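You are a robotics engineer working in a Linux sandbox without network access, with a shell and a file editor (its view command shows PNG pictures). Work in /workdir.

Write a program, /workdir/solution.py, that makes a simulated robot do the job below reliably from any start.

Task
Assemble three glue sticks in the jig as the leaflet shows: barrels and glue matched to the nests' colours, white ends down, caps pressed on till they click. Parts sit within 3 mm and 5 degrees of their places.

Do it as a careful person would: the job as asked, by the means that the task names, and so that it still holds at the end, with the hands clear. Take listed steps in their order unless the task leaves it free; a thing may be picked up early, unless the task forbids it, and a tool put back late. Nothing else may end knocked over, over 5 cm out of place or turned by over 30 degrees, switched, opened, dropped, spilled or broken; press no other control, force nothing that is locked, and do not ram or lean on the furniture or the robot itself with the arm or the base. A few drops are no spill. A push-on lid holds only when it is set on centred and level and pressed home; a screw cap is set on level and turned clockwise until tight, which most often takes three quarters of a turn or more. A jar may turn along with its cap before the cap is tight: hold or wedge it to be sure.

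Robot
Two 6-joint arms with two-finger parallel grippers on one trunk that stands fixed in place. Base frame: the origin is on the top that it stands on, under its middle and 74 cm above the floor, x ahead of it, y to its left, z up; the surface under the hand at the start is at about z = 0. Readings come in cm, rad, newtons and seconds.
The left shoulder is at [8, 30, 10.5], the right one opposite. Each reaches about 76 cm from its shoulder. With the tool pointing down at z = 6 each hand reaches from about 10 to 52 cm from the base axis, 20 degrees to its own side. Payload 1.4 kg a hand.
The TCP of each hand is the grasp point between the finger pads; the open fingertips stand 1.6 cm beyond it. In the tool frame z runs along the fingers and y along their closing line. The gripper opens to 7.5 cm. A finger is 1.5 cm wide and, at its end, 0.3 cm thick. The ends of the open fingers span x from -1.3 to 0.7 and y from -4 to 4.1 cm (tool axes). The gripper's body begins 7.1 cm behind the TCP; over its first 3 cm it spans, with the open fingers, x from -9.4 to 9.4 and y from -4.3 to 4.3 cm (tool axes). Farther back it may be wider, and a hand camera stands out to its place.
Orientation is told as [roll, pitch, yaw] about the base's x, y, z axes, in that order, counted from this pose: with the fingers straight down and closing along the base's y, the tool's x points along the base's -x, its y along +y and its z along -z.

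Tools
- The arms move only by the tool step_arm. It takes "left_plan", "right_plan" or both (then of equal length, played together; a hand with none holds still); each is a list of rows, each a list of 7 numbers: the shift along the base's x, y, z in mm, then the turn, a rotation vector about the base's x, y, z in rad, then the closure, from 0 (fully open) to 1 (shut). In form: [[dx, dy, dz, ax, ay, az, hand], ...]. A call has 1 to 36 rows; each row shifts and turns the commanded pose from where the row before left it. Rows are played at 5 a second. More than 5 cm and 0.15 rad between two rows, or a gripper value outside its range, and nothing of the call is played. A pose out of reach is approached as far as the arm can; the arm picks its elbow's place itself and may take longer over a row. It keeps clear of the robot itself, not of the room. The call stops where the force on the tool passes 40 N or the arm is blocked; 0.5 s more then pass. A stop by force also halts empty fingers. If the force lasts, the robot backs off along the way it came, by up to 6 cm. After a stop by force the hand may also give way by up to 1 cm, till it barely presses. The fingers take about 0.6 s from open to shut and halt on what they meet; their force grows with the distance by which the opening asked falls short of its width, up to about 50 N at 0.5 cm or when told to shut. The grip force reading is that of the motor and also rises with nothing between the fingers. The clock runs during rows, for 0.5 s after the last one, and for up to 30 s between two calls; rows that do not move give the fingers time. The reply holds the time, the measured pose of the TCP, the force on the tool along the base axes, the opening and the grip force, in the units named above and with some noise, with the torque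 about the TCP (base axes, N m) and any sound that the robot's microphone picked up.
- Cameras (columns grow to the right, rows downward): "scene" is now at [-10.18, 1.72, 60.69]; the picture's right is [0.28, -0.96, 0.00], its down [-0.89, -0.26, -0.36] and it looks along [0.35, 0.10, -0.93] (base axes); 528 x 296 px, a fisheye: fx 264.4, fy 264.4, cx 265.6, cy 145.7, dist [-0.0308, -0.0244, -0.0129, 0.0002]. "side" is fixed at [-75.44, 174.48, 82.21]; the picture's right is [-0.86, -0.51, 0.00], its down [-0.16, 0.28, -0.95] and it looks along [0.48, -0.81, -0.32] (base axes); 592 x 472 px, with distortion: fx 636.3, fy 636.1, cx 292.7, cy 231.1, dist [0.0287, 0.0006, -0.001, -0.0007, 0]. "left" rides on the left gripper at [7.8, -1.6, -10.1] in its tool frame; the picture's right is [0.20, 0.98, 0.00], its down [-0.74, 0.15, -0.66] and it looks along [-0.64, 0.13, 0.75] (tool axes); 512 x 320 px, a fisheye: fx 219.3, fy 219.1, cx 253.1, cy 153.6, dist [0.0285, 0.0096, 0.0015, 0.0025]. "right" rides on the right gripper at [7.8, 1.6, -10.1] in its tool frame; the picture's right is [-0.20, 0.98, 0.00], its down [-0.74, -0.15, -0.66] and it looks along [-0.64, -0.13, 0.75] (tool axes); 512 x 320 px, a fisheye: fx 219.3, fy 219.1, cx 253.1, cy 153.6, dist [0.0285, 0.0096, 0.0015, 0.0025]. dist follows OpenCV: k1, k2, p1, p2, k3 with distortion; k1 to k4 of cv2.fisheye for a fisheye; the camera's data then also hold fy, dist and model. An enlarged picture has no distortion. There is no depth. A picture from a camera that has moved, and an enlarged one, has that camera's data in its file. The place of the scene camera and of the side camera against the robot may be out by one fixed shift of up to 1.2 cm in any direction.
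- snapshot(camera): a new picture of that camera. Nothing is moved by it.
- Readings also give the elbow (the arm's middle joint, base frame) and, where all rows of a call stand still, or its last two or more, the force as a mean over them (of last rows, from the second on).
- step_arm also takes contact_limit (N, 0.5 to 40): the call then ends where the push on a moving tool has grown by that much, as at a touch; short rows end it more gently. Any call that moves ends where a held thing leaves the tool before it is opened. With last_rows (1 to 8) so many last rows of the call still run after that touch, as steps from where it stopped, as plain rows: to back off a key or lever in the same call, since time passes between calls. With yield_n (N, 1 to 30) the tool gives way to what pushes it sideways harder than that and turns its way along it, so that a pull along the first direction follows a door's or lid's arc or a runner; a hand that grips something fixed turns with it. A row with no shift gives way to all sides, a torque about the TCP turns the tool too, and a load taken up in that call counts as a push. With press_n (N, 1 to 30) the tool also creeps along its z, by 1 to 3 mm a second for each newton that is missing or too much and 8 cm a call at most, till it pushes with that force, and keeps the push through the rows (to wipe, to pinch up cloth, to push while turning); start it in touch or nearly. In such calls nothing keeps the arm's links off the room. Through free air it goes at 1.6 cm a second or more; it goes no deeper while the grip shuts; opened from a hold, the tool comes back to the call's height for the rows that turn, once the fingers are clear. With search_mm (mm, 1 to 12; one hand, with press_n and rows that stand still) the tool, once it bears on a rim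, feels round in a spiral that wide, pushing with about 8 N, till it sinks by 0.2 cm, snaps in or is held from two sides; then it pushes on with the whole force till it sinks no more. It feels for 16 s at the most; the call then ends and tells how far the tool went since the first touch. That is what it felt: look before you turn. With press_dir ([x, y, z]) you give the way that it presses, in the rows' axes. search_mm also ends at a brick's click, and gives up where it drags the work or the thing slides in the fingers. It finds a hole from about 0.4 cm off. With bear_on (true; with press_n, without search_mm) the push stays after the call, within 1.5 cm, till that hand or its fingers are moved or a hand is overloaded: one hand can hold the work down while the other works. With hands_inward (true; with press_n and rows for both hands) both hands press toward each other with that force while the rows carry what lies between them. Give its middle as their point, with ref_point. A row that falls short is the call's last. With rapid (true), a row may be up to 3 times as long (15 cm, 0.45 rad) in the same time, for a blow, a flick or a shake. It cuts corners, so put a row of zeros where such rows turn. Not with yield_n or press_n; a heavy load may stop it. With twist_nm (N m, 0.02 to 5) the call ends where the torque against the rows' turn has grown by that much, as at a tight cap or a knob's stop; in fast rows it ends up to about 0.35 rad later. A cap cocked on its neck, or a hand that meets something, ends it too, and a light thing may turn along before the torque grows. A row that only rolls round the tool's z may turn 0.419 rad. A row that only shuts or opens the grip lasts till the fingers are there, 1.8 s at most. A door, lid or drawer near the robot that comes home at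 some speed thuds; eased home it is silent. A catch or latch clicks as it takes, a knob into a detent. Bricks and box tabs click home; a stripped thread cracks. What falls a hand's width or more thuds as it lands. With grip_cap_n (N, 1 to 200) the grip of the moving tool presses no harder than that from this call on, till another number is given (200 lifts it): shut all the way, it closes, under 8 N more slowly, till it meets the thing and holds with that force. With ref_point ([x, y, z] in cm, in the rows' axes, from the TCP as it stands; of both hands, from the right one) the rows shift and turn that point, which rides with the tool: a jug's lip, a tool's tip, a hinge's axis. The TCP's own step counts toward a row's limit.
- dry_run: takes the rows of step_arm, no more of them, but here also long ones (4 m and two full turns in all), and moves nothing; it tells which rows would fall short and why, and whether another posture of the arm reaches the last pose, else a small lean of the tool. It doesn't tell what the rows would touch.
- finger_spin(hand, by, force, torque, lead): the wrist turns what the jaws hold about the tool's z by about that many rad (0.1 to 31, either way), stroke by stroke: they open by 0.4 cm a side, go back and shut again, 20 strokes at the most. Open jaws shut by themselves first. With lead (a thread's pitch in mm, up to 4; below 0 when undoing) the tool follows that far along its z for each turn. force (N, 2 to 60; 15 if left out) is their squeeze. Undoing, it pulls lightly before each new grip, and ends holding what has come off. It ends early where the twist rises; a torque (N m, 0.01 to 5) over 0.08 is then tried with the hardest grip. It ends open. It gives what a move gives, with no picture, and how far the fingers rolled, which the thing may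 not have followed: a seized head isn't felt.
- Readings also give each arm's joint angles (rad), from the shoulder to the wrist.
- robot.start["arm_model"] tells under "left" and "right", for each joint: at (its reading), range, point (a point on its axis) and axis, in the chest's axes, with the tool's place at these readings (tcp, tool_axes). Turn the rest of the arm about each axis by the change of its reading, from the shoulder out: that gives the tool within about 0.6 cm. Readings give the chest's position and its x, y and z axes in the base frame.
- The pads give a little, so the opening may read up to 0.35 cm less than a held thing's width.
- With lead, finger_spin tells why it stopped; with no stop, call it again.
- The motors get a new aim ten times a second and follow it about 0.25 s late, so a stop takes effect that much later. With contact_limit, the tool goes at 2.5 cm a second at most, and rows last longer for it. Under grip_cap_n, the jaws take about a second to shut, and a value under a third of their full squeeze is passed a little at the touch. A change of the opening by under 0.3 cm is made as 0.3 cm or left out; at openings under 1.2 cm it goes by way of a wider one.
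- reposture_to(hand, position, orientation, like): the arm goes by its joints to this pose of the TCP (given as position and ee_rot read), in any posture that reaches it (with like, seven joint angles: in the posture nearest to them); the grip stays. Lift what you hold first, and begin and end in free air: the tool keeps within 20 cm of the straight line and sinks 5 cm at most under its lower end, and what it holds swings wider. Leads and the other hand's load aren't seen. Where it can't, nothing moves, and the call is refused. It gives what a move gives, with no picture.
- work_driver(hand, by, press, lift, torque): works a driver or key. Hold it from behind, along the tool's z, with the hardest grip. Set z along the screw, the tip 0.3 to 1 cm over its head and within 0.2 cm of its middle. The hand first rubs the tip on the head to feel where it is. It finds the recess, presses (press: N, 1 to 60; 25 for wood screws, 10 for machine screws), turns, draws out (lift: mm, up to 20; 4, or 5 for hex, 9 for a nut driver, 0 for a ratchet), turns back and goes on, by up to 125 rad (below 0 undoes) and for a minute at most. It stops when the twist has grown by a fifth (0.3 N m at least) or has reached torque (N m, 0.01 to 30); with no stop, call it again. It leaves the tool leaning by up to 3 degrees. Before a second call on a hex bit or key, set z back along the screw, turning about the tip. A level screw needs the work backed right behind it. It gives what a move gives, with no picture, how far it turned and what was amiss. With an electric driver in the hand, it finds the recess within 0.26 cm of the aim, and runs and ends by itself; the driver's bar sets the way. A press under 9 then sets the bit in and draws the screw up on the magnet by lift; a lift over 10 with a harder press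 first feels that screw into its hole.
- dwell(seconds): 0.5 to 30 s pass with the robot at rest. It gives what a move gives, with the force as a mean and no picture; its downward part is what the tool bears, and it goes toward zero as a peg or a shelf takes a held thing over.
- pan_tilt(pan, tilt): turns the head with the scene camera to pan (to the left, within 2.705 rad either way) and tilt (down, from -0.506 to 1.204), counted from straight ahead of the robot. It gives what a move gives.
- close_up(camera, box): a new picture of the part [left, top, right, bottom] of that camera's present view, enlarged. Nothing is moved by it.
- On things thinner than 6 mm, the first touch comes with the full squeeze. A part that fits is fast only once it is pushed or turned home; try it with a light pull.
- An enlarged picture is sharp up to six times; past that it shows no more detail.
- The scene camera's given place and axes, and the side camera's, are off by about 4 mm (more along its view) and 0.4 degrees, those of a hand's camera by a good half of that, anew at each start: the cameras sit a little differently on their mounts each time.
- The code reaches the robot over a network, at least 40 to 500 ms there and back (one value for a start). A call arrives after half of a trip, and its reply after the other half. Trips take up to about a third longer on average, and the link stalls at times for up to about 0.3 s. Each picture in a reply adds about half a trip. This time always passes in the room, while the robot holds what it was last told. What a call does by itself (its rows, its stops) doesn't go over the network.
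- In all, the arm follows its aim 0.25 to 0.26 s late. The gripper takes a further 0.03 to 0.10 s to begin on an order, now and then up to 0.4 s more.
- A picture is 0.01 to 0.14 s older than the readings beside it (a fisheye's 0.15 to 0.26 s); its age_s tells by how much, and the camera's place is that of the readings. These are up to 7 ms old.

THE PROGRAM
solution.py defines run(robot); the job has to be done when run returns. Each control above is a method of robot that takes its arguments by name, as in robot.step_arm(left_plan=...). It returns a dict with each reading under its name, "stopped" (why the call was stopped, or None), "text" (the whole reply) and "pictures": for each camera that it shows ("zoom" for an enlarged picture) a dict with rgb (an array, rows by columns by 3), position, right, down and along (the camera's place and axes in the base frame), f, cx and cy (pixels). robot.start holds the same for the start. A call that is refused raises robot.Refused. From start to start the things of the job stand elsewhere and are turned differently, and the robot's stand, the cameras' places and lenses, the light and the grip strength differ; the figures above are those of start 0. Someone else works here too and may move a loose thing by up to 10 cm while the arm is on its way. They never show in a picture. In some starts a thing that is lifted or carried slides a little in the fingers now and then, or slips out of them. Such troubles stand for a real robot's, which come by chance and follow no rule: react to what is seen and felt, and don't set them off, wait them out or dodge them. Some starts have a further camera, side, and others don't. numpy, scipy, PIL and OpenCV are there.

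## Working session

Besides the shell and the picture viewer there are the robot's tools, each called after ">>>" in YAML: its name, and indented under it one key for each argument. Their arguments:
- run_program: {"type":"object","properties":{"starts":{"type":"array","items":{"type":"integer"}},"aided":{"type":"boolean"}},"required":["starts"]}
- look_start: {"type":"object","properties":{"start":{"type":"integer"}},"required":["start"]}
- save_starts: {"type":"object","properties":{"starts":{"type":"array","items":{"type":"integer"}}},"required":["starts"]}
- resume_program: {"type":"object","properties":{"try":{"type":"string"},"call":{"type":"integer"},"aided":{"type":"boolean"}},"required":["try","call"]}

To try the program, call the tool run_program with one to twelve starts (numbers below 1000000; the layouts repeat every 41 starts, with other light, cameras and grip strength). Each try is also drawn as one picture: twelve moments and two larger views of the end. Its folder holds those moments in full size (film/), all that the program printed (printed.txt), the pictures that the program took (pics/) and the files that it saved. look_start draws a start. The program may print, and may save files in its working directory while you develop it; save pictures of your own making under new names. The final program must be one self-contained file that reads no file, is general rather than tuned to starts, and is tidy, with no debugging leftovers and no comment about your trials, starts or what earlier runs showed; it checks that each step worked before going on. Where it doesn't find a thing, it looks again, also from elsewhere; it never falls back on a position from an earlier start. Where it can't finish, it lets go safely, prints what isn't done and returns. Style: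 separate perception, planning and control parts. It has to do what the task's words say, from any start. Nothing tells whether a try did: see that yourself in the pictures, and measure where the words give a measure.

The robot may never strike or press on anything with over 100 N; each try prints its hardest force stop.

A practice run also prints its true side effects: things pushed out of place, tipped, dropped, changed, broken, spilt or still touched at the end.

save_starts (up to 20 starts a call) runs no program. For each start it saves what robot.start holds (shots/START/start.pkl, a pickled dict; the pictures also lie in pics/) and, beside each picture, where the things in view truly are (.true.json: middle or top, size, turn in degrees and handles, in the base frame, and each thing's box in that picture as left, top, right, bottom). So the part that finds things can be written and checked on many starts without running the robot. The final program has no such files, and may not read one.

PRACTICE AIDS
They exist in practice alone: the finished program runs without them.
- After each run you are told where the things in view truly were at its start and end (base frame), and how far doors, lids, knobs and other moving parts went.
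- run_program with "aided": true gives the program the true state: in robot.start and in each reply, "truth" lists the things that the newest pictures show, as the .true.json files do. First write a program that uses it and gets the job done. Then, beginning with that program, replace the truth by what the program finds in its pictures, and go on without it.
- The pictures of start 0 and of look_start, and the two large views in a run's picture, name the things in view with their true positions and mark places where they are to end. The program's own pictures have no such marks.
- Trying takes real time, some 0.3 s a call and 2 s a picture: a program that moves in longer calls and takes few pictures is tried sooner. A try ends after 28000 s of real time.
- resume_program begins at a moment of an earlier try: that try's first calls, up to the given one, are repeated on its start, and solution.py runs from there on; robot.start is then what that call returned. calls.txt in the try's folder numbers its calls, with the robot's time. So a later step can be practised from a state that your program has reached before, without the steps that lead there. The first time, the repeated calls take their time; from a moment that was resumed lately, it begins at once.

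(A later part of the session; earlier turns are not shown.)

```bash
cd /workdir; cat dev/p1_base.py dev/p2_see.py
```

```text
"""Assembles three glue sticks in their jig: barrels, then glue cores, then caps.

The head camera surveys the bench. Each arm calibrates its joint readings on the jig with its hand
camera, and that camera then guides every grasp and every insertion. Lengths are in cm, angles in
rad, and poses are 4 x 4 matrices in the base frame.
"""
import contextlib
import itertools
from dataclasses import dataclass

import cv2
import numpy as np
from scipy.ndimage import gaussian_filter1d
from scipy.optimize import least_squares
from scipy.sparse.csgraph import dijkstra
from scipy.spatial import ConvexHull
from scipy.spatial.transform import Rotation

# ======================================================================================
# Geometry
# ======================================================================================

EX, EY, UP = np.eye(3)


def norm(v):
    return np.linalg.norm(v, axis=-1)


def unit(v):
    return v / (norm(v)[..., None] + 1e-12)


def turn(vector):
    """Rotation matrices of rotation vectors."""
    vector = np.asarray(vector, float)
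    return Rotation.from_rotvec(vector.reshape(-1, 3)).as_matrix().reshape(vector.shape + (3,))


def turn_vector(matrix):
    """Rotation vectors of rotation matrices."""
    return Rotation.from_matrix(matrix.reshape(-1, 3, 3)).as_rotvec().reshape(matrix.shape[:-1])


def nearest_rotation(matrix):
    u, _, vt = np.linalg.svd(np.array(matrix, float))
    return u @ vt


def make_pose(position=(0, 0, 0), rotation=np.eye(3)):
    position = np.asarray(position, float)
    pose = np.zeros(np.broadcast_shapes(position.shape[:-1], rotation.shape[:-2]) + (4, 4))
    pose[..., :3, :3], pose[..., :3, 3], pose[..., 3, 3] = rotation, position, 1
    return pose


def origin(pose):
    return pose[..., :3, 3]


def axis_of(pose):
    return pose[..., :3, 2]


def inverse(pose):
    return np.linalg.inv(pose)


def carry(pose, points):
    """Points (k, 3) of a pose's own frame, in the outer frame."""
    return np.asarray(points, float) @ np.swapaxes(pose[..., :3, :3], -1, -2) + origin(pose)[..., None, :]


def raised(pose, height):
    return make_pose(np.multiply.outer(height, UP)) @ pose


def swing(start, end):
    """The smallest rotation that takes one direction to another."""
    normal = np.cross(start, end)
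    normal = np.where(norm(normal)[..., None] > 1e-9, normal, EY)
    angle = np.arccos(np.clip(np.sum(unit(start) * unit(end), -1), -1, 1))
    return turn(unit(normal) * angle[..., None])


def angle_between(a, b):
    return np.arccos(np.clip(np.sum(unit(a) * unit(b), -1), -1, 1))


def heading(yaw):
    return np.stack([np.cos(yaw), np.sin(yaw), np.zeros_like(yaw)], -1)


def axial_pose(foot, axis):
    """A pose with z along the axis, y level and x as far down as it can be."""
    yaw, lean = np.arctan2(axis[..., 1], axis[..., 0]), angle_between(axis, UP)
    return make_pose(foot, turn(np.multiply.outer(yaw, UP)) @ turn(np.multiply.outer(lean, EY)))


def twist_between(start, end):
    """Shift of the origin and rotation vector that take one pose to another."""
    rotation = end[..., :3, :3] @ np.swapaxes(start[..., :3, :3], -1, -2)
    return np.concatenate([origin(end) - origin(start), turn_vector(rotation)], -1)


def motion(twist, pivot):
    """The rigid motion that turns about a pivot and then shifts."""
    rotation = turn(twist[..., 3:])
    return make_pose(pivot + twist[..., :3] - rotation @ pivot, rotation)


class Solid:
    """A convex body: an obstacle to the arms and to the view."""

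    def __init__(self, corners):
        corners = np.asarray(corners, float)
        planes = np.unique(ConvexHull(corners).equations.round(5), axis=0)
        self.normals, self.offsets = planes[:, :3], planes[:, 3]
        self.low, self.high = corners.min(0), corners.max(0)

    @classmethod
    def box(cls, pose, xs, ys, zs):
        return cls(carry(pose, list(itertools.product(xs, ys, zs))))

    @classmethod
    def rod(cls, start, end, radius):
        ring = radius * heading(np.arange(12) * np.pi / 6) @ swing(UP, end - start).T
        return cls(np.vstack([start + ring, end + ring]))

    def distance(self, points):
        return (points @ self.normals.T + self.offsets).max(-1)

    def hides(self, eye, points, margin=0.0):
        """Whether the line of sight to each point passes through the body."""
        start = self.normals @ eye + self.offsets - margin
        rate = (points - eye) @ self.normals.T
        crossing = -start / np.where(np.abs(rate) < 1e-9, 1e-9, rate)
        enter = np.where(rate < 0, crossing, 0).max(-1)
        leave = np.where(rate >= 0, crossing, 1).min(-1)
        return np.maximum(enter, 0) < np.minimum(leave, 1)


# ======================================================================================
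# Perception
# ======================================================================================

HUES = {"yellow": 48, "purple": 279, "blue": 210}
TONES = (*HUES, "label", "pale", "dark", "bench", "shade", "any")
TONE = {name: index for index, name in enumerate(TONES)}


def ramp(value, zero, one):
    return np.clip((value - zero) / (one - zero), 0, 1)


def camera_pose(picture):
    axes = nearest_rotation([picture["right"], picture["down"], picture["along"]])
    return make_pose(picture["position"], axes.T)


class Lens:
    """The projection of a fisheye camera or of an enlarged, undistorted picture."""

    def __init__(self, picture):
        self.focal = np.array([picture["f"], picture.get("fy", picture["f"])])
        self.centre = np.array([picture["cx"], picture["cy"]])
        self.bend = picture["dist"] if picture.get("model") == "fisheye" else None
        self.size = np.array(np.shape(picture["rgb"])[1::-1])

    def project(self, local):
        if self.bend is None:
            return self.centre + self.focal * local[..., :2] / np.maximum(local[..., 2:], 1e-2)
        radial = norm(local[..., :2]) + 1e-9
        angle = np.arctan2(radial, local[..., 2])
        bent = angle * np.polyval([*self.bend[::-1], 1], np.minimum(angle, 1.4) ** 2)
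        return self.centre + self.focal * local[..., :2] * (bent / radial)[..., None]

    def covers(self, pixels, border=3):
        return ((pixels >= border) & (pixels <= self.size - 1 - border)).all(-1)


class View:
    """A picture, the best known pose of its camera, and each pixel's likeness to each tone."""

    def __init__(self, picture, pose, gains):
        self.lens, self.pose, self.eye = Lens(picture), pose, origin(pose)
        self.image = cv2.GaussianBlur(np.asarray(picture["rgb"], np.float32), (0, 0), 0.8)
        balanced = self.image * np.float32(gains) / 255
        hue, saturation, value = cv2.split(cv2.cvtColor(balanced, cv2.COLOR_RGB2HSV))

        def near(centre, width):
            return ramp(np.abs((hue - centre + 180) % 360 - 180), width + 10, width)

        vivid = ramp(saturation, 0.13, 0.24) * ramp(value * saturation, 0.015, 0.04)
        colours = [near(centre, 22) * vivid for centre in HUES.values()]
        bench = near(140, 38) * ramp(saturation, 0.08, 0.18)
        level = np.median(value[bench > 0.5]) if (bench > 0.5).mean() > 0.03 else 0.62
        red, green, _ = cv2.split(balanced / np.float32(max(level, 0.6)))
        dark = ramp(green, 0.72, 0.52) * ramp(np.abs(green - red + 0.04), 0.13, 0.085)
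        pale = ramp(saturation, 0.26, 0.16) * ramp(value / level, 0.5, 0.75) * (1 - bench)
        shade = ramp(value / level, 0.4, 0.2)
        self.tones = np.stack([*colours, np.max(colours, 0), pale, dark, bench, shade, np.ones_like(hue)])

    def project(self, points):
        return self.lens.project((points - self.eye) @ self.pose[:3, :3])

    def tone_at(self, pixels, tones):
        column, row = np.moveaxis(np.clip(np.rint(pixels), 0, self.lens.size - 1).astype(int), -1, 0)
        return self.tones[tones, row, column]

    def colour_at(self, pixels):
        """Interpolated colours at pixels (n, m, 2)."""
        return cv2.remap(self.image, pixels.astype(np.float32), None, cv2.INTER_LINEAR,
                         borderMode=cv2.BORDER_REPLICATE)

    def shows(self, points, blinds):
        shown = self.lens.covers(self.project(points))
        for solid in blinds:
            shown &= ~solid.hides(self.eye, points, 0.08)
        return shown


@dataclass
class Edges:
    """Points on a model's edges, with the direction to the side on which their tone lies."""
    points: np.ndarray
    tangents: np.ndarray
    inward: np.ndarray
    tones: np.ndarray
    facing: np.ndarray

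    @classmethod
    def joined(cls, pieces):
        shapes = (3,), (3,), (3,), (), ()
        return cls(*(np.concatenate([np.broadcast_to(piece[i], (len(piece[0]),) + shape) for piece in pieces])
                     for i, shape in enumerate(shapes)))


@dataclass(frozen=True)
class Shape:
    """A round part. Its frame has the origin in the end that goes down and z along its axis."""
    length: float
    radius: float
    bed: float      # mean height of what it may lie on
    walls: tuple    # (from, to, radius, tone)
    rings: tuple    # (height, radius, tone, side of the tone along z or 0 on an end face, end that shows all of it)


KINDS = ("barrel", "core", "cap")    # in the order of assembly
BARREL_WALLS = (0.3, 1.3, 1.675, "pale"), (1.7, 8.5, 1.675, "own"), (9.0, 10.2, 1.51, "own")
BARREL_RINGS = ((0.0, 1.48, "pale", 1, -1), (1.41, 1.65, "own", 1, 0), (8.4, 1.69, "any", -1, 0),
                (8.8, 1.65, "any", -1, 0))
SHAPES = {
    "barrel": Shape(10.4, 1.65, 0.6, BARREL_WALLS,
                    (*BARREL_RINGS, (10.4, 1.51, "own", -1, 1), (10.4, 1.33, "any", 0, 1))),
    "filled barrel": Shape(11.0, 1.65, 0.6, (*BARREL_WALLS, (10.65, 10.8, 1.2, "own")),
                           (*BARREL_RINGS, (10.4, 1.51, "any", -1, 0), (10.4, 1.33, "any", -1, 0),
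                            (11.0, 1.08, "own", -1, 1))),
    "core": Shape(8.8, 1.25, 0.25, ((0.3, 1.1, 1.24, "pale"), (1.4, 8.5, 1.2, "own")),
                  ((0.18, 1.22, "pale", 1, -1), (1.22, 1.22, "own", 1, 0), (8.8, 1.08, "own", -1, 1))),
    "cap": Shape(2.9, 1.8, 0.25, ((0.1, 2.7, 1.78, "dark"),),
                 ((0.0, 1.78, "dark", 1, -1), (2.9, 1.7, "dark", -1, 1))),
}


def sight_axes(poses, eye):
    """Directions from a round thing's axis towards the eye and across; the eye's distance and height."""
    sight = eye - origin(poses)
    height = np.sum(sight * axis_of(poses), -1)
    radial = sight - height[..., None] * axis_of(poses)
    return unit(radial), np.cross(axis_of(poses), unit(radial)), norm(radial), height


def silhouette(pose, eye, low, high, radius, tone):
    """The two straight outlines of a cylinder."""
    toward, across, distance, _ = sight_axes(pose, eye)
    centres = carry(pose, np.outer(np.linspace(low, high, int((high - low) / 0.2) + 2), UP))
    rim = np.arccos(min(radius / distance, 1))
    for side in (-1, 1):
        out = np.cos(rim) * toward + side * np.sin(rim) * across
        yield centres + radius * out, axis_of(pose), -out, tone, distance > 2 * radius


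class RoundModel:
    """How a barrel, a core or a cap looks."""

    def __init__(self, kind, colour):
        self.shape = SHAPES[kind]
        self.tone = {**TONE, "own": TONE[colour or "dark"]}

    def probes(self, poses, eye):
        """Points that should (weight > 0) or should not (weight < 0) show a tone."""
        shape, own = self.shape, self.tone["own"]
        toward, across, distance, height = sight_axes(poses, eye)
        rows = []
        for low, high, radius, tone in shape.walls:
            for level in np.linspace(low + 0.1, high - 0.1, int(high - low + 2)):
                for angle in (-1.0, -0.45, 0.45, 1.0):
                    rows.append((level, radius * np.cos(angle), radius * np.sin(angle), self.tone[tone], 1, 0))
                rows += [(level, 0.15, side * (radius + 0.35), own, -1.5, 0) for side in (-1, 1)]
                if self.tone[tone] != own:
                    rows += [(level, 0.9 * radius, side * 0.4 * radius, own, -1, 0) for side in (-1, 1)]
        for level, end, (*_, radius, tone) in ((0, -1, shape.walls[0]), (shape.length, 1, shape.walls[-1])):
            for x, y, _ in heading(np.linspace(-1.2, 1.2, 7)):
                rows.append((level + 0.2 * end, (radius + 0.3) * x, (radius + 0.3) * y, own, -1.5, end))
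                rows.append((level - 0.3 * end, (radius - 0.2) * x, (radius - 0.2) * y, self.tone[tone], 1, end))
        level, depth, side, tones, weights, end = np.array(rows).T
        face_shows = end * (height[..., None] - level) > 0.6 * distance[..., None] * (weights > 0)
        depth = np.where(face_shows, -depth, depth)
        points = (origin(poses)[..., None, :] + level[:, None] * axis_of(poses)[..., None, :]
                  + depth[..., None] * toward[..., None, :] + side[:, None] * across[..., None, :])
        return points, tones.astype(int), weights

    def edges(self, pose, eye):
        foot, axis = origin(pose), axis_of(pose)
        toward, across, distance, height = sight_axes(pose, eye)
        pieces = []
        for low, high, radius, tone in self.shape.walls:
            pieces += silhouette(pose, eye, low, high, radius, self.tone[tone])
        angles = (np.arange(48) + 0.5) * np.pi / 24
        out = np.outer(np.cos(angles), toward) + np.outer(np.sin(angles), across)
        for level, radius, tone, side, end in self.shape.rings:
            near = (distance * np.cos(angles) > radius + 0.12 * distance) & (side != 0)
            open_end = end * (height - level) > 0.05 * distance
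            inward = np.where(near[:, None], side * axis, -out)
            tones = np.where(open_end & (near | (tone == "dark")), TONE["any"], self.tone[tone])
            pieces.append((foot + level * axis + radius * out, np.cross(axis, out), inward, tones, near | open_end))
        return Edges.joined(pieces)


class JigModel:
    """The jig: three nests in a row along y on a plate, each with a colour label on its -x side."""
    NESTS = (7.5, 0.0, -7.5)
    FLOOR, RIM, RADIUS = 1.2, 4.0, 2.4
    PLATE_X, PLATE_Y = (-4.5, 3.4), (-11.96, 11.96)
    LABEL_X, LABEL_Y = (-4.1, -2.7), 2.0
    WALLS = [Solid.rod(nest * EY, nest * EY + 4.0 * UP, 2.4) for nest in NESTS]

    def __init__(self, colours):
        self.colours = colours

    @classmethod
    def label_points(cls, nest):
        return np.array([(x, nest + y, cls.FLOOR) for x in (-3.8, -3.4, -3.0) for y in (-1.6, -0.8, 0, 0.8, 1.6)])

    @classmethod
    def plate_points(cls):
        return np.array([(x, y, cls.FLOOR) for x in (-3.9, -3.0, 2.6) for y in (-11.0, -4.7, -2.8, 2.8, 4.7, 11.0)])

    def probes(self, poses, eye):
        labels = [(self.label_points(nest), colour, 1) for nest, colour in zip(self.NESTS, self.colours)]
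        around = [(x, nest + y, self.FLOOR) for nest in self.NESTS
                  for x, y in [*itertools.product((-4.6, -2.3), (-1.7, 1.7)), (-4.6, 0), (-3.4, -2.6), (-3.4, 2.6)]]
        bench = [(x, y, 0) for x in (-5.8, 6.5) for y in np.linspace(-11, 11, 6)]
        groups = (*labels, (around, "label", -1.5), (self.plate_points(), "bench", -1), (bench, "bench", 1))
        return grouped_probes(poses, groups)

    def edges(self, pose, eye):
        pieces = []
        out = heading(np.arange(40) * np.pi / 20)
        viewpoint = carry(inverse(pose), [eye])[0]
        for nest in self.NESTS:
            pieces += silhouette(make_pose(nest * EY), viewpoint, self.FLOOR + 0.3, self.RIM - 0.2, self.RADIUS, TONE["any"])
            for radius, level in ((self.RADIUS, self.RIM), (1.91, self.RIM), (1.706, self.RIM - 0.22)):
                points = np.array([0, nest, level]) + radius * out
                sight = unit(viewpoint - points)
                facing = (sight[:, 2] > 0.1) & ((level == self.RIM) | (sight[:, 2] > np.sum(sight * out, 1) + 0.05))
                pieces.append((points, np.cross(UP, out), -out, TONE["any"], facing))
            pieces += self._outline(self.LABEL_X, (nest - self.LABEL_Y, nest + self.LABEL_Y), 0.3, "label")
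        pieces += self._outline(self.PLATE_X, self.PLATE_Y, 0.8, "any")
        edges, rotation = Edges.joined(pieces), pose[:3, :3]
        points = carry(pose, edges.points)
        for nest, wall in zip(self.NESTS, self.WALLS):
            own = (edges.points[:, 2] > self.FLOOR) & (np.abs(edges.points[:, 1] - nest) < self.RADIUS + 0.1)
            edges.facing &= own | ~wall.hides(viewpoint, edges.points, 0.15)
        return Edges(points, edges.tangents @ rotation.T, edges.inward @ rotation.T, edges.tones, edges.facing)

    def _outline(self, xs, ys, step, tone):
        corners = np.array([(xs[i], ys[j], self.FLOOR) for i, j in ((0, 0), (1, 0), (1, 1), (0, 1))])
        for start, end in zip(corners, np.roll(corners, -1, 0)):
            points = np.linspace(start, end, int(norm(end - start) / step) + 2)[1:-1]
            yield points, unit(end - start), np.cross(UP, unit(end - start)), TONE[tone], True


class LeafletModel:
    """The leaflet on its stand: origin in the middle of its lower edge, x towards the back."""
    HALF_WIDTH, HEIGHT, LEAN, DEPTH = 21.1, 26.3, 0.53, 19.3

    def probes(self, poses, eye):
        along, heights = np.linspace(-20.3, 20.3, 15), (2, 6, 10, 14, 18, 22)
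        sheet = [(self.LEAN * z, y, z) for z in (0.6, 1.2) for y in along]
        sheet += [(self.LEAN * z, y, z) for z in heights for y in along[[0, -1]]]
        beside = [(self.LEAN * z, y, z) for z in heights for y in (-22, 22)]
        front = [(x, y, 0) for x in (-0.9, -2.0) for y in along]
        groups = (sheet, "pale", 1), (beside, "pale", -1), (front, "pale", -0.5), (front, "bench", 0.5)
        return grouped_probes(poses, groups)

    def solid(self, pose):
        side = (0, 0), (self.LEAN * self.HEIGHT, self.HEIGHT), (self.LEAN * self.HEIGHT + 2, self.HEIGHT), (self.DEPTH, 0)
        return Solid(carry(pose, [(x, y, z) for x, z in side for y in (-self.HALF_WIDTH, self.HALF_WIDTH)]))


def grouped_probes(poses, groups):
    points = np.vstack([group[0] for group in groups])
    tones = np.concatenate([[TONE[tone]] * len(members) for members, tone, _ in groups])
    weights = np.concatenate([[weight] * len(members) for members, _, weight in groups])
    return carry(poses, points), tones, weights


class Guess:
    """An expected pose with its uncertainty: shifts and turns about a pivot, one sigma each."""

    def __init__(self, pose, shifts, turns, pivot=None):
        self.pose, self.pivot = pose, origin(pose) if pivot is None else pivot
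        self.spread = np.array([[*shift, 0, 0, 0] for shift in shifts] + [[0, 0, 0, *axis] for axis in turns])

    def at(self, sigmas):
        return motion(sigmas @ self.spread, self.pivot) @ self.pose


@dataclass
class Sighting:
    pose: np.ndarray
    likeness: float          # agreement of the tones, at most 1
    support: float           # share of the visible edge points that the picture confirms
    count: int               # number of confirmed edge points
    sigmas: np.ndarray       # where it lies from the guess
    covariance: np.ndarray   # of the twist about the eye, from the picture alone

    @property
    def sure(self):
        return self.support > 0.5 and self.count >= 30 and self.merit > 0.72

    @property
    def merit(self):
        return self.support + 0.5 * self.likeness

    @property
    def credit(self):
        return self.merit - 0.01 * self.sigmas @ self.sigmas


def likeness(view, model, poses, blinds=()):
    """How well the picture's tones agree with the model at each pose; hidden probes count little."""
    points, tones, weights = model.probes(poses, view.eye)
    shown = view.shows(points, blinds)
    agreement = (view.tone_at(view.project(points), tones) * shown) @ weights
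    positive = np.maximum(weights, 0)
    return agreement / (0.8 * (shown @ positive) + 0.2 * positive.sum())


def blinds_near(view, model, guess, blinds):
    """The bodies that may hide part of the model."""
    steps = 2 * np.eye(len(guess.spread))
    points = model.probes(guess.at(np.vstack([steps, -steps])), view.eye)[0]
    return [solid for solid in blinds if solid.hides(view.eye, points, 0.3).any()]


def search(view, model, guess, blinds, seed=0, rounds=10, samples=160):
    """Cross-entropy search for the pose whose tones agree best; returns it in sigmas of the guess."""
    random, size = np.random.default_rng(seed), len(guess.spread)
    mean, covariance = np.zeros(size), 1.7 * np.eye(size)
    for _ in range(rounds):
        tries = np.vstack([mean, random.multivariate_normal(mean, covariance, samples)])
        scores = likeness(view, model, guess.at(tries), blinds) - 0.008 * (tries ** 2).sum(1)
        best = tries[np.argsort(-scores)[:samples // 10]]
        mean, covariance = best.mean(0), 0.7 * np.cov(best.T) + 0.25 * covariance
    return mean


def find_edges(view, edges, reach):
    """For each model edge point the nearest fitting edge of the picture, along its normal."""
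    pixels = view.project(edges.points)
    tangents = unit(view.project(edges.points + 0.01 * edges.tangents) - pixels)
    normals = tangents[:, ::-1] * [1, -1]
    inward = view.project(edges.points + 0.01 * edges.inward) - pixels
    normals *= np.where(np.sum(normals * inward, 1) > 0, -1, 1)[:, None]
    steps = np.arange(-reach - 3, reach + 3.1, 0.5)
    lines = pixels[:, None] + steps[:, None] * normals[:, None]
    profile = sum(view.colour_at(lines + side * tangents[:, None]) for side in (-1.5, 0, 1.5)) / 3
    slope = 2 * norm(gaussian_filter1d(profile, 1.5, axis=1, order=1))
    inside, outside = (view.tone_at(lines + side * normals[:, None], edges.tones[:, None]) for side in (-3, 3))
    inside = np.maximum(inside, 0.3 * view.tone_at(lines - 3 * normals[:, None], TONE["shade"]))
    fitting = np.where(edges.tones[:, None] == TONE["any"], 1, 0.05 + inside * (1 - 0.75 * outside))
    peak = (slope >= np.roll(slope, 1, 1)) & (slope > np.roll(slope, -1, 1)) & (np.abs(steps) <= reach)
    merit = peak * (slope > 2.0) * np.sqrt(slope) * fitting * np.exp(-(steps / reach) ** 2)
    rows, best = np.arange(len(pixels)), np.clip(merit.argmax(1), 1, len(steps) - 2)
    before, at, after = (slope[rows, best + k] for k in (-1, 0, 1))
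    offset = steps[best] + 0.5 * np.clip(0.5 * (before - after) / (before - 2 * at + after - 1e-6), -0.5, 0.5)
    found = (merit[rows, best] > 0) & (fitting[rows, best] > 0.12)
    return offset, normals, found


def fit_edges(view, model, guess, blinds, sigmas, farthest=0.5):
    """Moves the model from a rough pose onto the picture's edges, looking for them ever less far."""
    reaches = np.array([0.5, 0.4, 0.3, 0.2, 0.13, 0.09, 0.06, 0.06])
    pixels_per_cm = view.lens.focal[0] / norm(origin(guess.pose) - view.eye)
    for reach in np.maximum(reaches[reaches <= farthest] * pixels_per_cm, 2.5):
        edges = model.edges(guess.at(sigmas), view.eye)
        visible = edges.facing & view.shows(edges.points, blinds)
        offset, normals, found = find_edges(view, edges, reach)
        found &= visible

        def shift_by(steps, points=edges.points, normals=normals):
            return np.sum((view.project(carry(steps, points)) - view.project(points)) * normals, -1).T / 1e-3

        nudges = guess.at(sigmas + 1e-3 * np.eye(len(sigmas))) @ inverse(guess.at(sigmas))
        jacobian, step = shift_by(nudges), np.zeros(len(sigmas))
        for _ in range(6):
            residual = offset - jacobian @ step
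            weights = found / (1 + (residual / (reach / 4)) ** 2) / max(1.5, reach / 2) ** 2
            step = np.linalg.solve(jacobian.T * weights @ jacobian + np.eye(len(sigmas)),
                                   jacobian.T @ (weights * offset) - sigmas)
        sigmas = sigmas + step
    confirmed = found & (np.abs(residual) < max(1.2, 0.03 * pixels_per_cm))
    jacobian = shift_by(motion(1e-3 * np.eye(6), view.eye))
    covariance = np.linalg.inv(jacobian.T * (weights * confirmed) @ jacobian + 1e-2 * np.eye(6))
    pose = guess.at(sigmas)
    return Sighting(pose, float(likeness(view, model, pose, blinds)), confirmed.sum() / max(visible.sum(), 1),
                    int(confirmed.sum()), sigmas, covariance)


def locate(view, model, guess, blinds=(), thorough=True):
    """Fits the model's edges from the guess, then from other starts until the fit is good."""
    blinds = blinds_near(view, model, guess, blinds)
    along = np.linalg.lstsq(guess.spread.T, [*axis_of(guess.pose), 0, 0, 0], rcond=None)[0]    # one cm, in sigmas
    shifts = np.eye(len(along))[:3]
    best = fit_edges(view, model, guess, blinds, 0 * along)

    def improve(enough, starts, farthest=0.5):
        nonlocal best
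        starts = iter(starts)
        while not (best.sure and best.support > enough) and (start := next(starts, None)) is not None:
            best = max(best, fit_edges(view, model, guess, blinds, start, farthest), key=lambda fit: fit.credit)

    def both_ways(*steps):
        return [sign * step for step in steps for sign in (1, -1)]

    improve(0.85, (search(view, model, guess, blinds, seed) for seed in [0]))
    if thorough:
        improve(0.85, both_ways(min(0.45, 1.5 / norm(along)) * along))
        improve(0.7, both_ways(*1.6 * shifts, 1.2 * unit(along), 2.4 * unit(along)))
        improve(0.6, (search(view, model, guess, blinds, seed) for seed in (1, 2)))
        nudges = both_ways(0.25 * along, *0.15 * shifts / norm(guess.spread[:3])[:, None])
        improve(0.75, (best.sigmas + nudge for nudge in nudges), 0.13)
    return best
```

```bash
cd /workdir; cat dev/p2b_survey.py
```

```text
@dataclass
class Part:
    kind: str
    colour: str    # None for a cap
    pose: np.ndarray

    def __str__(self):
        return f"{self.colour} {self.kind}" if self.colour else self.kind

    @property
    def key(self):
        return self.kind, self.colour

    @property
    def shape(self):
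        return SHAPES[self.kind]

    @property
    def model(self):
        return RoundModel(self.kind, self.colour)

    @property
    def centre(self):
        return origin(self.pose) + self.shape.length / 2 * axis_of(self.pose)

    @property
    def upright(self):
        return abs(axis_of(self.pose)[2]) > 0.95

    @property
    def solid(self):
        return Solid.rod(*carry(self.pose, [(0, 0, 0), (0, 0, self.shape.length)]), 1.02 * self.shape.radius)

    def moved_to(self, pose):
        return Part(self.kind, self.colour, pose)

    def guess(self, across, height, tilt, yaw=0.0):
        """The part near where it is, with these sigmas; a lying part may also be turned by `yaw`."""
        turns = tilt * self.pose[:3, :2].T if self.upright else [4 * tilt * self.pose[:3, 1], (tilt + yaw) * UP]
        return Guess(self.pose, np.diag([across, across, height]), turns, self.centre)


def grid(*ranges):
    return np.stack(np.meshgrid(*(np.arange(*r) for r in ranges), indexing="ij"), -1).reshape(-1, len(ranges))


def level_poses(places):
    """Poses on the bench from rows of x, y and yaw."""
    return make_pose(places * [1, 1, 0], turn(places * UP))


def level_frame(point, direction):
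    """The pose on the bench under a point, with x along a direction."""
    return level_poses(np.array([*point[:2], np.arctan2(direction[1], direction[0])]))


def rate_poses(view, model, poses, blinds):
    """Likeness of many poses; only the best of them are checked for what hides them."""
    scores = np.concatenate([likeness(view, model, chunk) for chunk in np.array_split(poses, len(poses) // 2000 + 1)])
    best = np.argsort(-scores)[:600]
    scores = likeness(view, model, poses[best], blinds)
    order = np.argsort(-scores)
    return poses[best][order], scores[order]


def find_fixture(view, model, places, blinds):
    """The best level pose of a large thing, from a grid of places, and its likeness."""
    poses, _ = rate_poses(view, model, level_poses(places), blinds)
    guess = Guess(poses[0], [EX, EY], [0.05 * UP])
    pose = guess.at(search(view, model, guess, blinds))
    return pose, float(likeness(view, model, pose, blinds))


def white_gains(colours):
    """The gains that take the tint out of the nearly grey ones among some colours."""
    colours = np.reshape(colours, (-1, 3)).astype(float)
    colours = colours[(colours.max(1) < 245) & (colours.min(1) > 45)]
    tints, tint = colours / colours.mean(1, keepdims=True), np.ones(3)
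    for reach in (0.2, 0.12, 0.08, 0.06):
        greyish = (norm(tints - tint) < reach) & (tints[:, 1] < 1.04)
        tint = np.median(tints[greyish], 0) if greyish.sum() > 3 else tint
    return 1 / tint


def plate_colours(view, jig):
    return view.colour_at(view.project(carry(jig, JigModel.plate_points()))[None])


def likely_jigs(view, blinds):
    """The best pose of the jig for each order of its labels, the likeliest first."""
    places = grid((16, 44, 0.9), (-40, 40, 0.9), (-0.4, 0.45, 0.1))
    found = [find_fixture(view, JigModel(order), places, blinds) for order in itertools.permutations(HUES)]
    return [pose for pose, _ in sorted(found, key=lambda pair: -pair[1])]


def read_labels(view, jig):
    """The colour of each nest's label."""
    pixels = [view.project(carry(jig, JigModel.label_points(nest))) for nest in JigModel.NESTS]
    return max(itertools.permutations(HUES),
               key=lambda order: sum(view.tone_at(at, TONE[colour]).sum() for at, colour in zip(pixels, order)))


def resting_poses(view, kind, colour, spots, blinds):
    """Standing and lying poses at those spots of the bench where the part's tone shows."""
    shape, poses = SHAPES[kind], []
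    ends, yaws = ([UP], np.arange(12) * np.pi / 12) if kind == "cap" else ([UP, -UP], np.arange(24) * np.pi / 12)
    for axes, height in ((np.array(ends), 0.3 + shape.length / 2), (heading(yaws), shape.bed + shape.radius)):
        centres = np.c_[spots, np.full(len(spots), height)]
        offsets = 0.6 * shape.radius * view.pose[:3, :2].T
        tone = np.mean([view.tone_at(view.project(centres + sign * offset), TONE[colour or "dark"])
                        for offset in offsets for sign in (-1, 1)], 0)
        centres = centres[tone > 0.45]
        centres = centres[view.shows(centres, blinds)]
        poses.append(axial_pose(centres[:, None] - shape.length / 2 * axes, axes).reshape(-1, 4, 4))
    return poses


def likely_parts(view, kind, colour, spots, blinds, count):
    """The likeliest few standing and lying parts of a kind, at different places, the best first."""
    rated = []
    for poses in filter(len, resting_poses(view, kind, colour, spots, blinds)):
        parts = []
        for pose, score in zip(*rate_poses(view, RoundModel(kind, colour), poses, blinds)):
            part = Part(kind, colour, pose)
            if score < 0.25 or len(parts) == count:
                break
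            if all(norm(part.centre - other.centre) > 2.5 for _, other in parts):
                parts.append((score, part))
        rated += parts
    return [part for _, part in sorted(rated, key=lambda pair: -pair[0])]


class Survey:
    """One look at the bench with the head camera, and the close-ups that it takes."""
    CLEAR, ENOUGH = 1.12, 0.95    # merits of a sighting

    def __init__(self, camera, bench, robot_solids):
        self.camera, self.bench, self.robot_solids = camera, bench, robot_solids
        self.whole, self.close_ups = camera.whole(), []

    def blinds(self, *without):
        return self.robot_solids + self.bench.solids(*without)

    def close_up(self, point):
        for view in self.close_ups:
            if view.lens.covers(view.project(point), 0.17 * view.lens.size[0]):
                return view
        self.close_ups.append(self.camera.close_up(self.whole.pose, [point], 13))
        return self.close_ups[-1]

    def contradicts(self, part):
        """Whether the place of a part is in view, but the part is not there."""
        points, _, weights = part.model.probes(part.pose, self.whole.eye)
        if self.whole.shows(points[weights > 0], self.blinds(part)).mean() < 0.4:
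            return False
        nearby = make_pose(grid((-0.3, 0.4, 0.3), (-0.3, 0.4, 0.3), (0, 1))) @ part.pose
        return likeness(self.whole, part.model, nearby, self.blinds(part)).max() < 0.3

    def find(self, kind, colour):
        """The best sighting of such a part among what is not explained yet, as (merit, part)."""
        best, searched, blinds = (0, None), [], self.blinds()
        for rough in likely_parts(self.whole, kind, colour, self.bench.spots(0.8), blinds, 4):
            view = self.close_up(rough.centre)
            if view in searched:
                continue
            searched.append(view)
            for part in likely_parts(view, kind, colour, self.bench.spots(0.5), blinds, 2):
                height = 0.2 if part.upright else 0.8 * part.shape.bed
                seen = locate(view, part.model, part.guess(0.4, height, 0.012, 0.12), blinds, thorough=False)
                part = part.moved_to(seen.pose)
                merit = seen.merit - 0.15 * (part.upright == (kind == "barrel"))
                if seen.sure and seen.likeness > 0.4 and merit > best[0] and self.bench.has_room_for(part):
                    best = merit, part
            if best[0] > self.CLEAR:
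                break
        return best

    def update(self):
        """Strikes off the parts that are gone and looks for those that are missing, the clearest first."""
        bench = self.bench
        bench.loose = [part for part in bench.loose if not self.contradicts(part)]
        while bench.missing():
            doubtful, before = [], len(bench.loose)
            for kind, colour in bench.missing():
                merit, part = self.find(kind, colour)
                if merit > self.CLEAR:
                    bench.add(part)
                elif merit > self.ENOUGH:
                    doubtful.append((merit, part))
            if len(bench.loose) == before:
                if not doubtful:
                    return
                bench.add(max(doubtful, key=lambda option: option[0])[1])


class Bench:
    """What is known of the things on the bench."""
    SEATS = {"barrel": JigModel.FLOOR, "core": 3.4, "cap": 10.05}    # heights of the parts' lower ends when home
    POLE = Solid.rod(np.zeros(3), np.array([-12.0, 0, 62]), 5.7)   # carries the head
    POLE_FOOT = Solid.rod(np.zeros(3), np.array([-5.0, 0, 26]), 5.5)

    def __init__(self, jig, model):
        self.jig, self.jig_model, self.leaflet = jig, model, None
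        self.nests = {colour: carry(jig, [nest * EY])[0] for colour, nest in zip(model.colours, JigModel.NESTS)}
        self.nest_solids = [Solid.rod(nest, nest + JigModel.RIM * UP, JigModel.RADIUS) for nest in self.nests.values()]
        self.plate = Solid.box(jig, JigModel.PLATE_X, (-14.5, 14.5), (0, JigModel.FLOOR))
        self.loose, self.placed, self.holders = [], {}, {}

    def seated(self, kind, colour):
        """A part as it sits in the finished stick of that colour."""
        return Part(kind, None if kind == "cap" else colour, make_pose(self.nests[colour] + self.SEATS[kind] * UP))

    def is_home(self, part, colour):
        return norm(part.centre - self.seated(part.kind, colour).centre) < 0.6

    def place(self, kind, colour):
        self.placed[kind, colour] = self.seated(kind, colour)

    def stick(self, colour):
        """The parts that are home in a stick."""
        return [self.placed[kind, colour] for kind in KINDS if (kind, colour) in self.placed]

    def sits_on(self, part, colour):
        return part.upright and norm((part.centre - self.nests[colour])[:2]) < 1.0

    def loose_for(self, kind, colour):
        """The parts that may go into a stick; one that already sits on it comes before all others."""
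        parts = [part for part in self.loose if part.kind == kind and part.colour in (colour, None)]
        return [part for part in parts if self.sits_on(part, colour)] or parts

    def spots(self, step):
        return carry(self.jig, grid((-34, 36, step), (-64, 64, step), (0, 1)))[:, :2]

    def missing(self):
        """Kind and colour of each part that is neither in place nor known to be lying about."""
        wanted = [self.seated(*step).key for step in itertools.product(KINDS, self.nests) if step not in self.placed]
        for part in self.loose:
            wanted.remove(part.key)
        return wanted

    def has_room_for(self, part):
        points = carry(part.pose, np.outer(np.linspace(0.2, 0.8, 4) * part.shape.length, UP))
        return all(solid.distance(points).min() > 0.5 * part.shape.radius for solid in self.solids())

    def add(self, part):
        """Notes a loose part, with the cradle under a raised barrel and the tray around three parts in a row."""
        self.loose.append(part)
        if part.kind == "barrel" and not part.upright and part.centre[2] > 2.15:
            frame = level_frame(origin(part.pose), axis_of(part.pose))
            rail_and_pegs = ((-3.25, 3.25), (0, 1.0)), ((-2.15, -1.7), (0, 2.2)), ((1.7, 2.15), (0, 2.2))
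            blocks = [Solid.box(frame, (x - 0.35, x + 0.35), ys, zs) for x in (1.6, 7.4) for ys, zs in rail_and_pegs]
            self.holders.setdefault(str(part), blocks)
        row = np.array([other.centre for other in self.loose if other.kind == part.kind and other.upright])
        if len(row) == 3:
            _, spreads, ways = np.linalg.svd((row - row.mean(0)) * [1, 1, 0])
            if 7.5 < spreads[0] < 9.5 and spreads[1] < 0.8:
                frame = level_frame(row.mean(0), ways[0])
                rims = [((-10, 10), side * np.array([3.6, 4])) for side in (-1, 1)]
                rims += [(side * np.array([9.6, 10]), (-4, 4)) for side in (-1, 1)]
                self.holders[part.kind] = [Solid.box(frame, xs, ys, (0, 1.2)) for xs, ys in rims]

    def remove(self, part):
        self.loose = [other for other in self.loose if other is not part]

    def seen_in_seat(self, view, kind, colour, blinds, shift=np.zeros(3)):
        """The part as a view shows it in or on its stick, or None; `shift` is the view's known error."""
        part = self.seated(kind, colour)
        guess = part.moved_to(make_pose(shift) @ part.pose).guess(0.15, 0.4, 0.015)
        seen = locate(view, part.model, guess, blinds + self.solids(self.placed.get((kind, colour))))
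        needed = 0.75 if kind == "core" else 0.55    # the rim of an empty barrel is much like a core's
        return part.moved_to(make_pose(-shift) @ seen.pose) if seen.sure and seen.support > needed else None

    def fixtures(self):
        leaflet = [] if self.leaflet is None else [LeafletModel().solid(self.leaflet)]
        return [*leaflet, *self.nest_solids]

    def solids(self, *without):
        """Everything that stands up from the bench, but for some parts."""
        parts = [part for part in [*self.loose, *self.placed.values()] if not any(part is other for other in without)]
        return self.fixtures() + [part.solid for part in parts]

    def obstacles(self, *without):
        return [self.POLE, self.plate, *itertools.chain(*self.holders.values()), *self.solids(*without)]

    def free_spots(self, view, blinds):
        """Places near the jig where the picture shows bare bench all around."""
        spots = carry(self.jig, grid((-16, 13, 4), (-36, 45, 4), (0, 1)))
        around = spots[:, None] + np.vstack([radius * heading(np.arange(12) * np.pi / 6) for radius in (2, 4.5, 7)])
        bare = view.tone_at(view.project(around), TONE["bench"]) * view.shows(around, blinds)
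        return spots[bare.mean(1) > 0.9]
```

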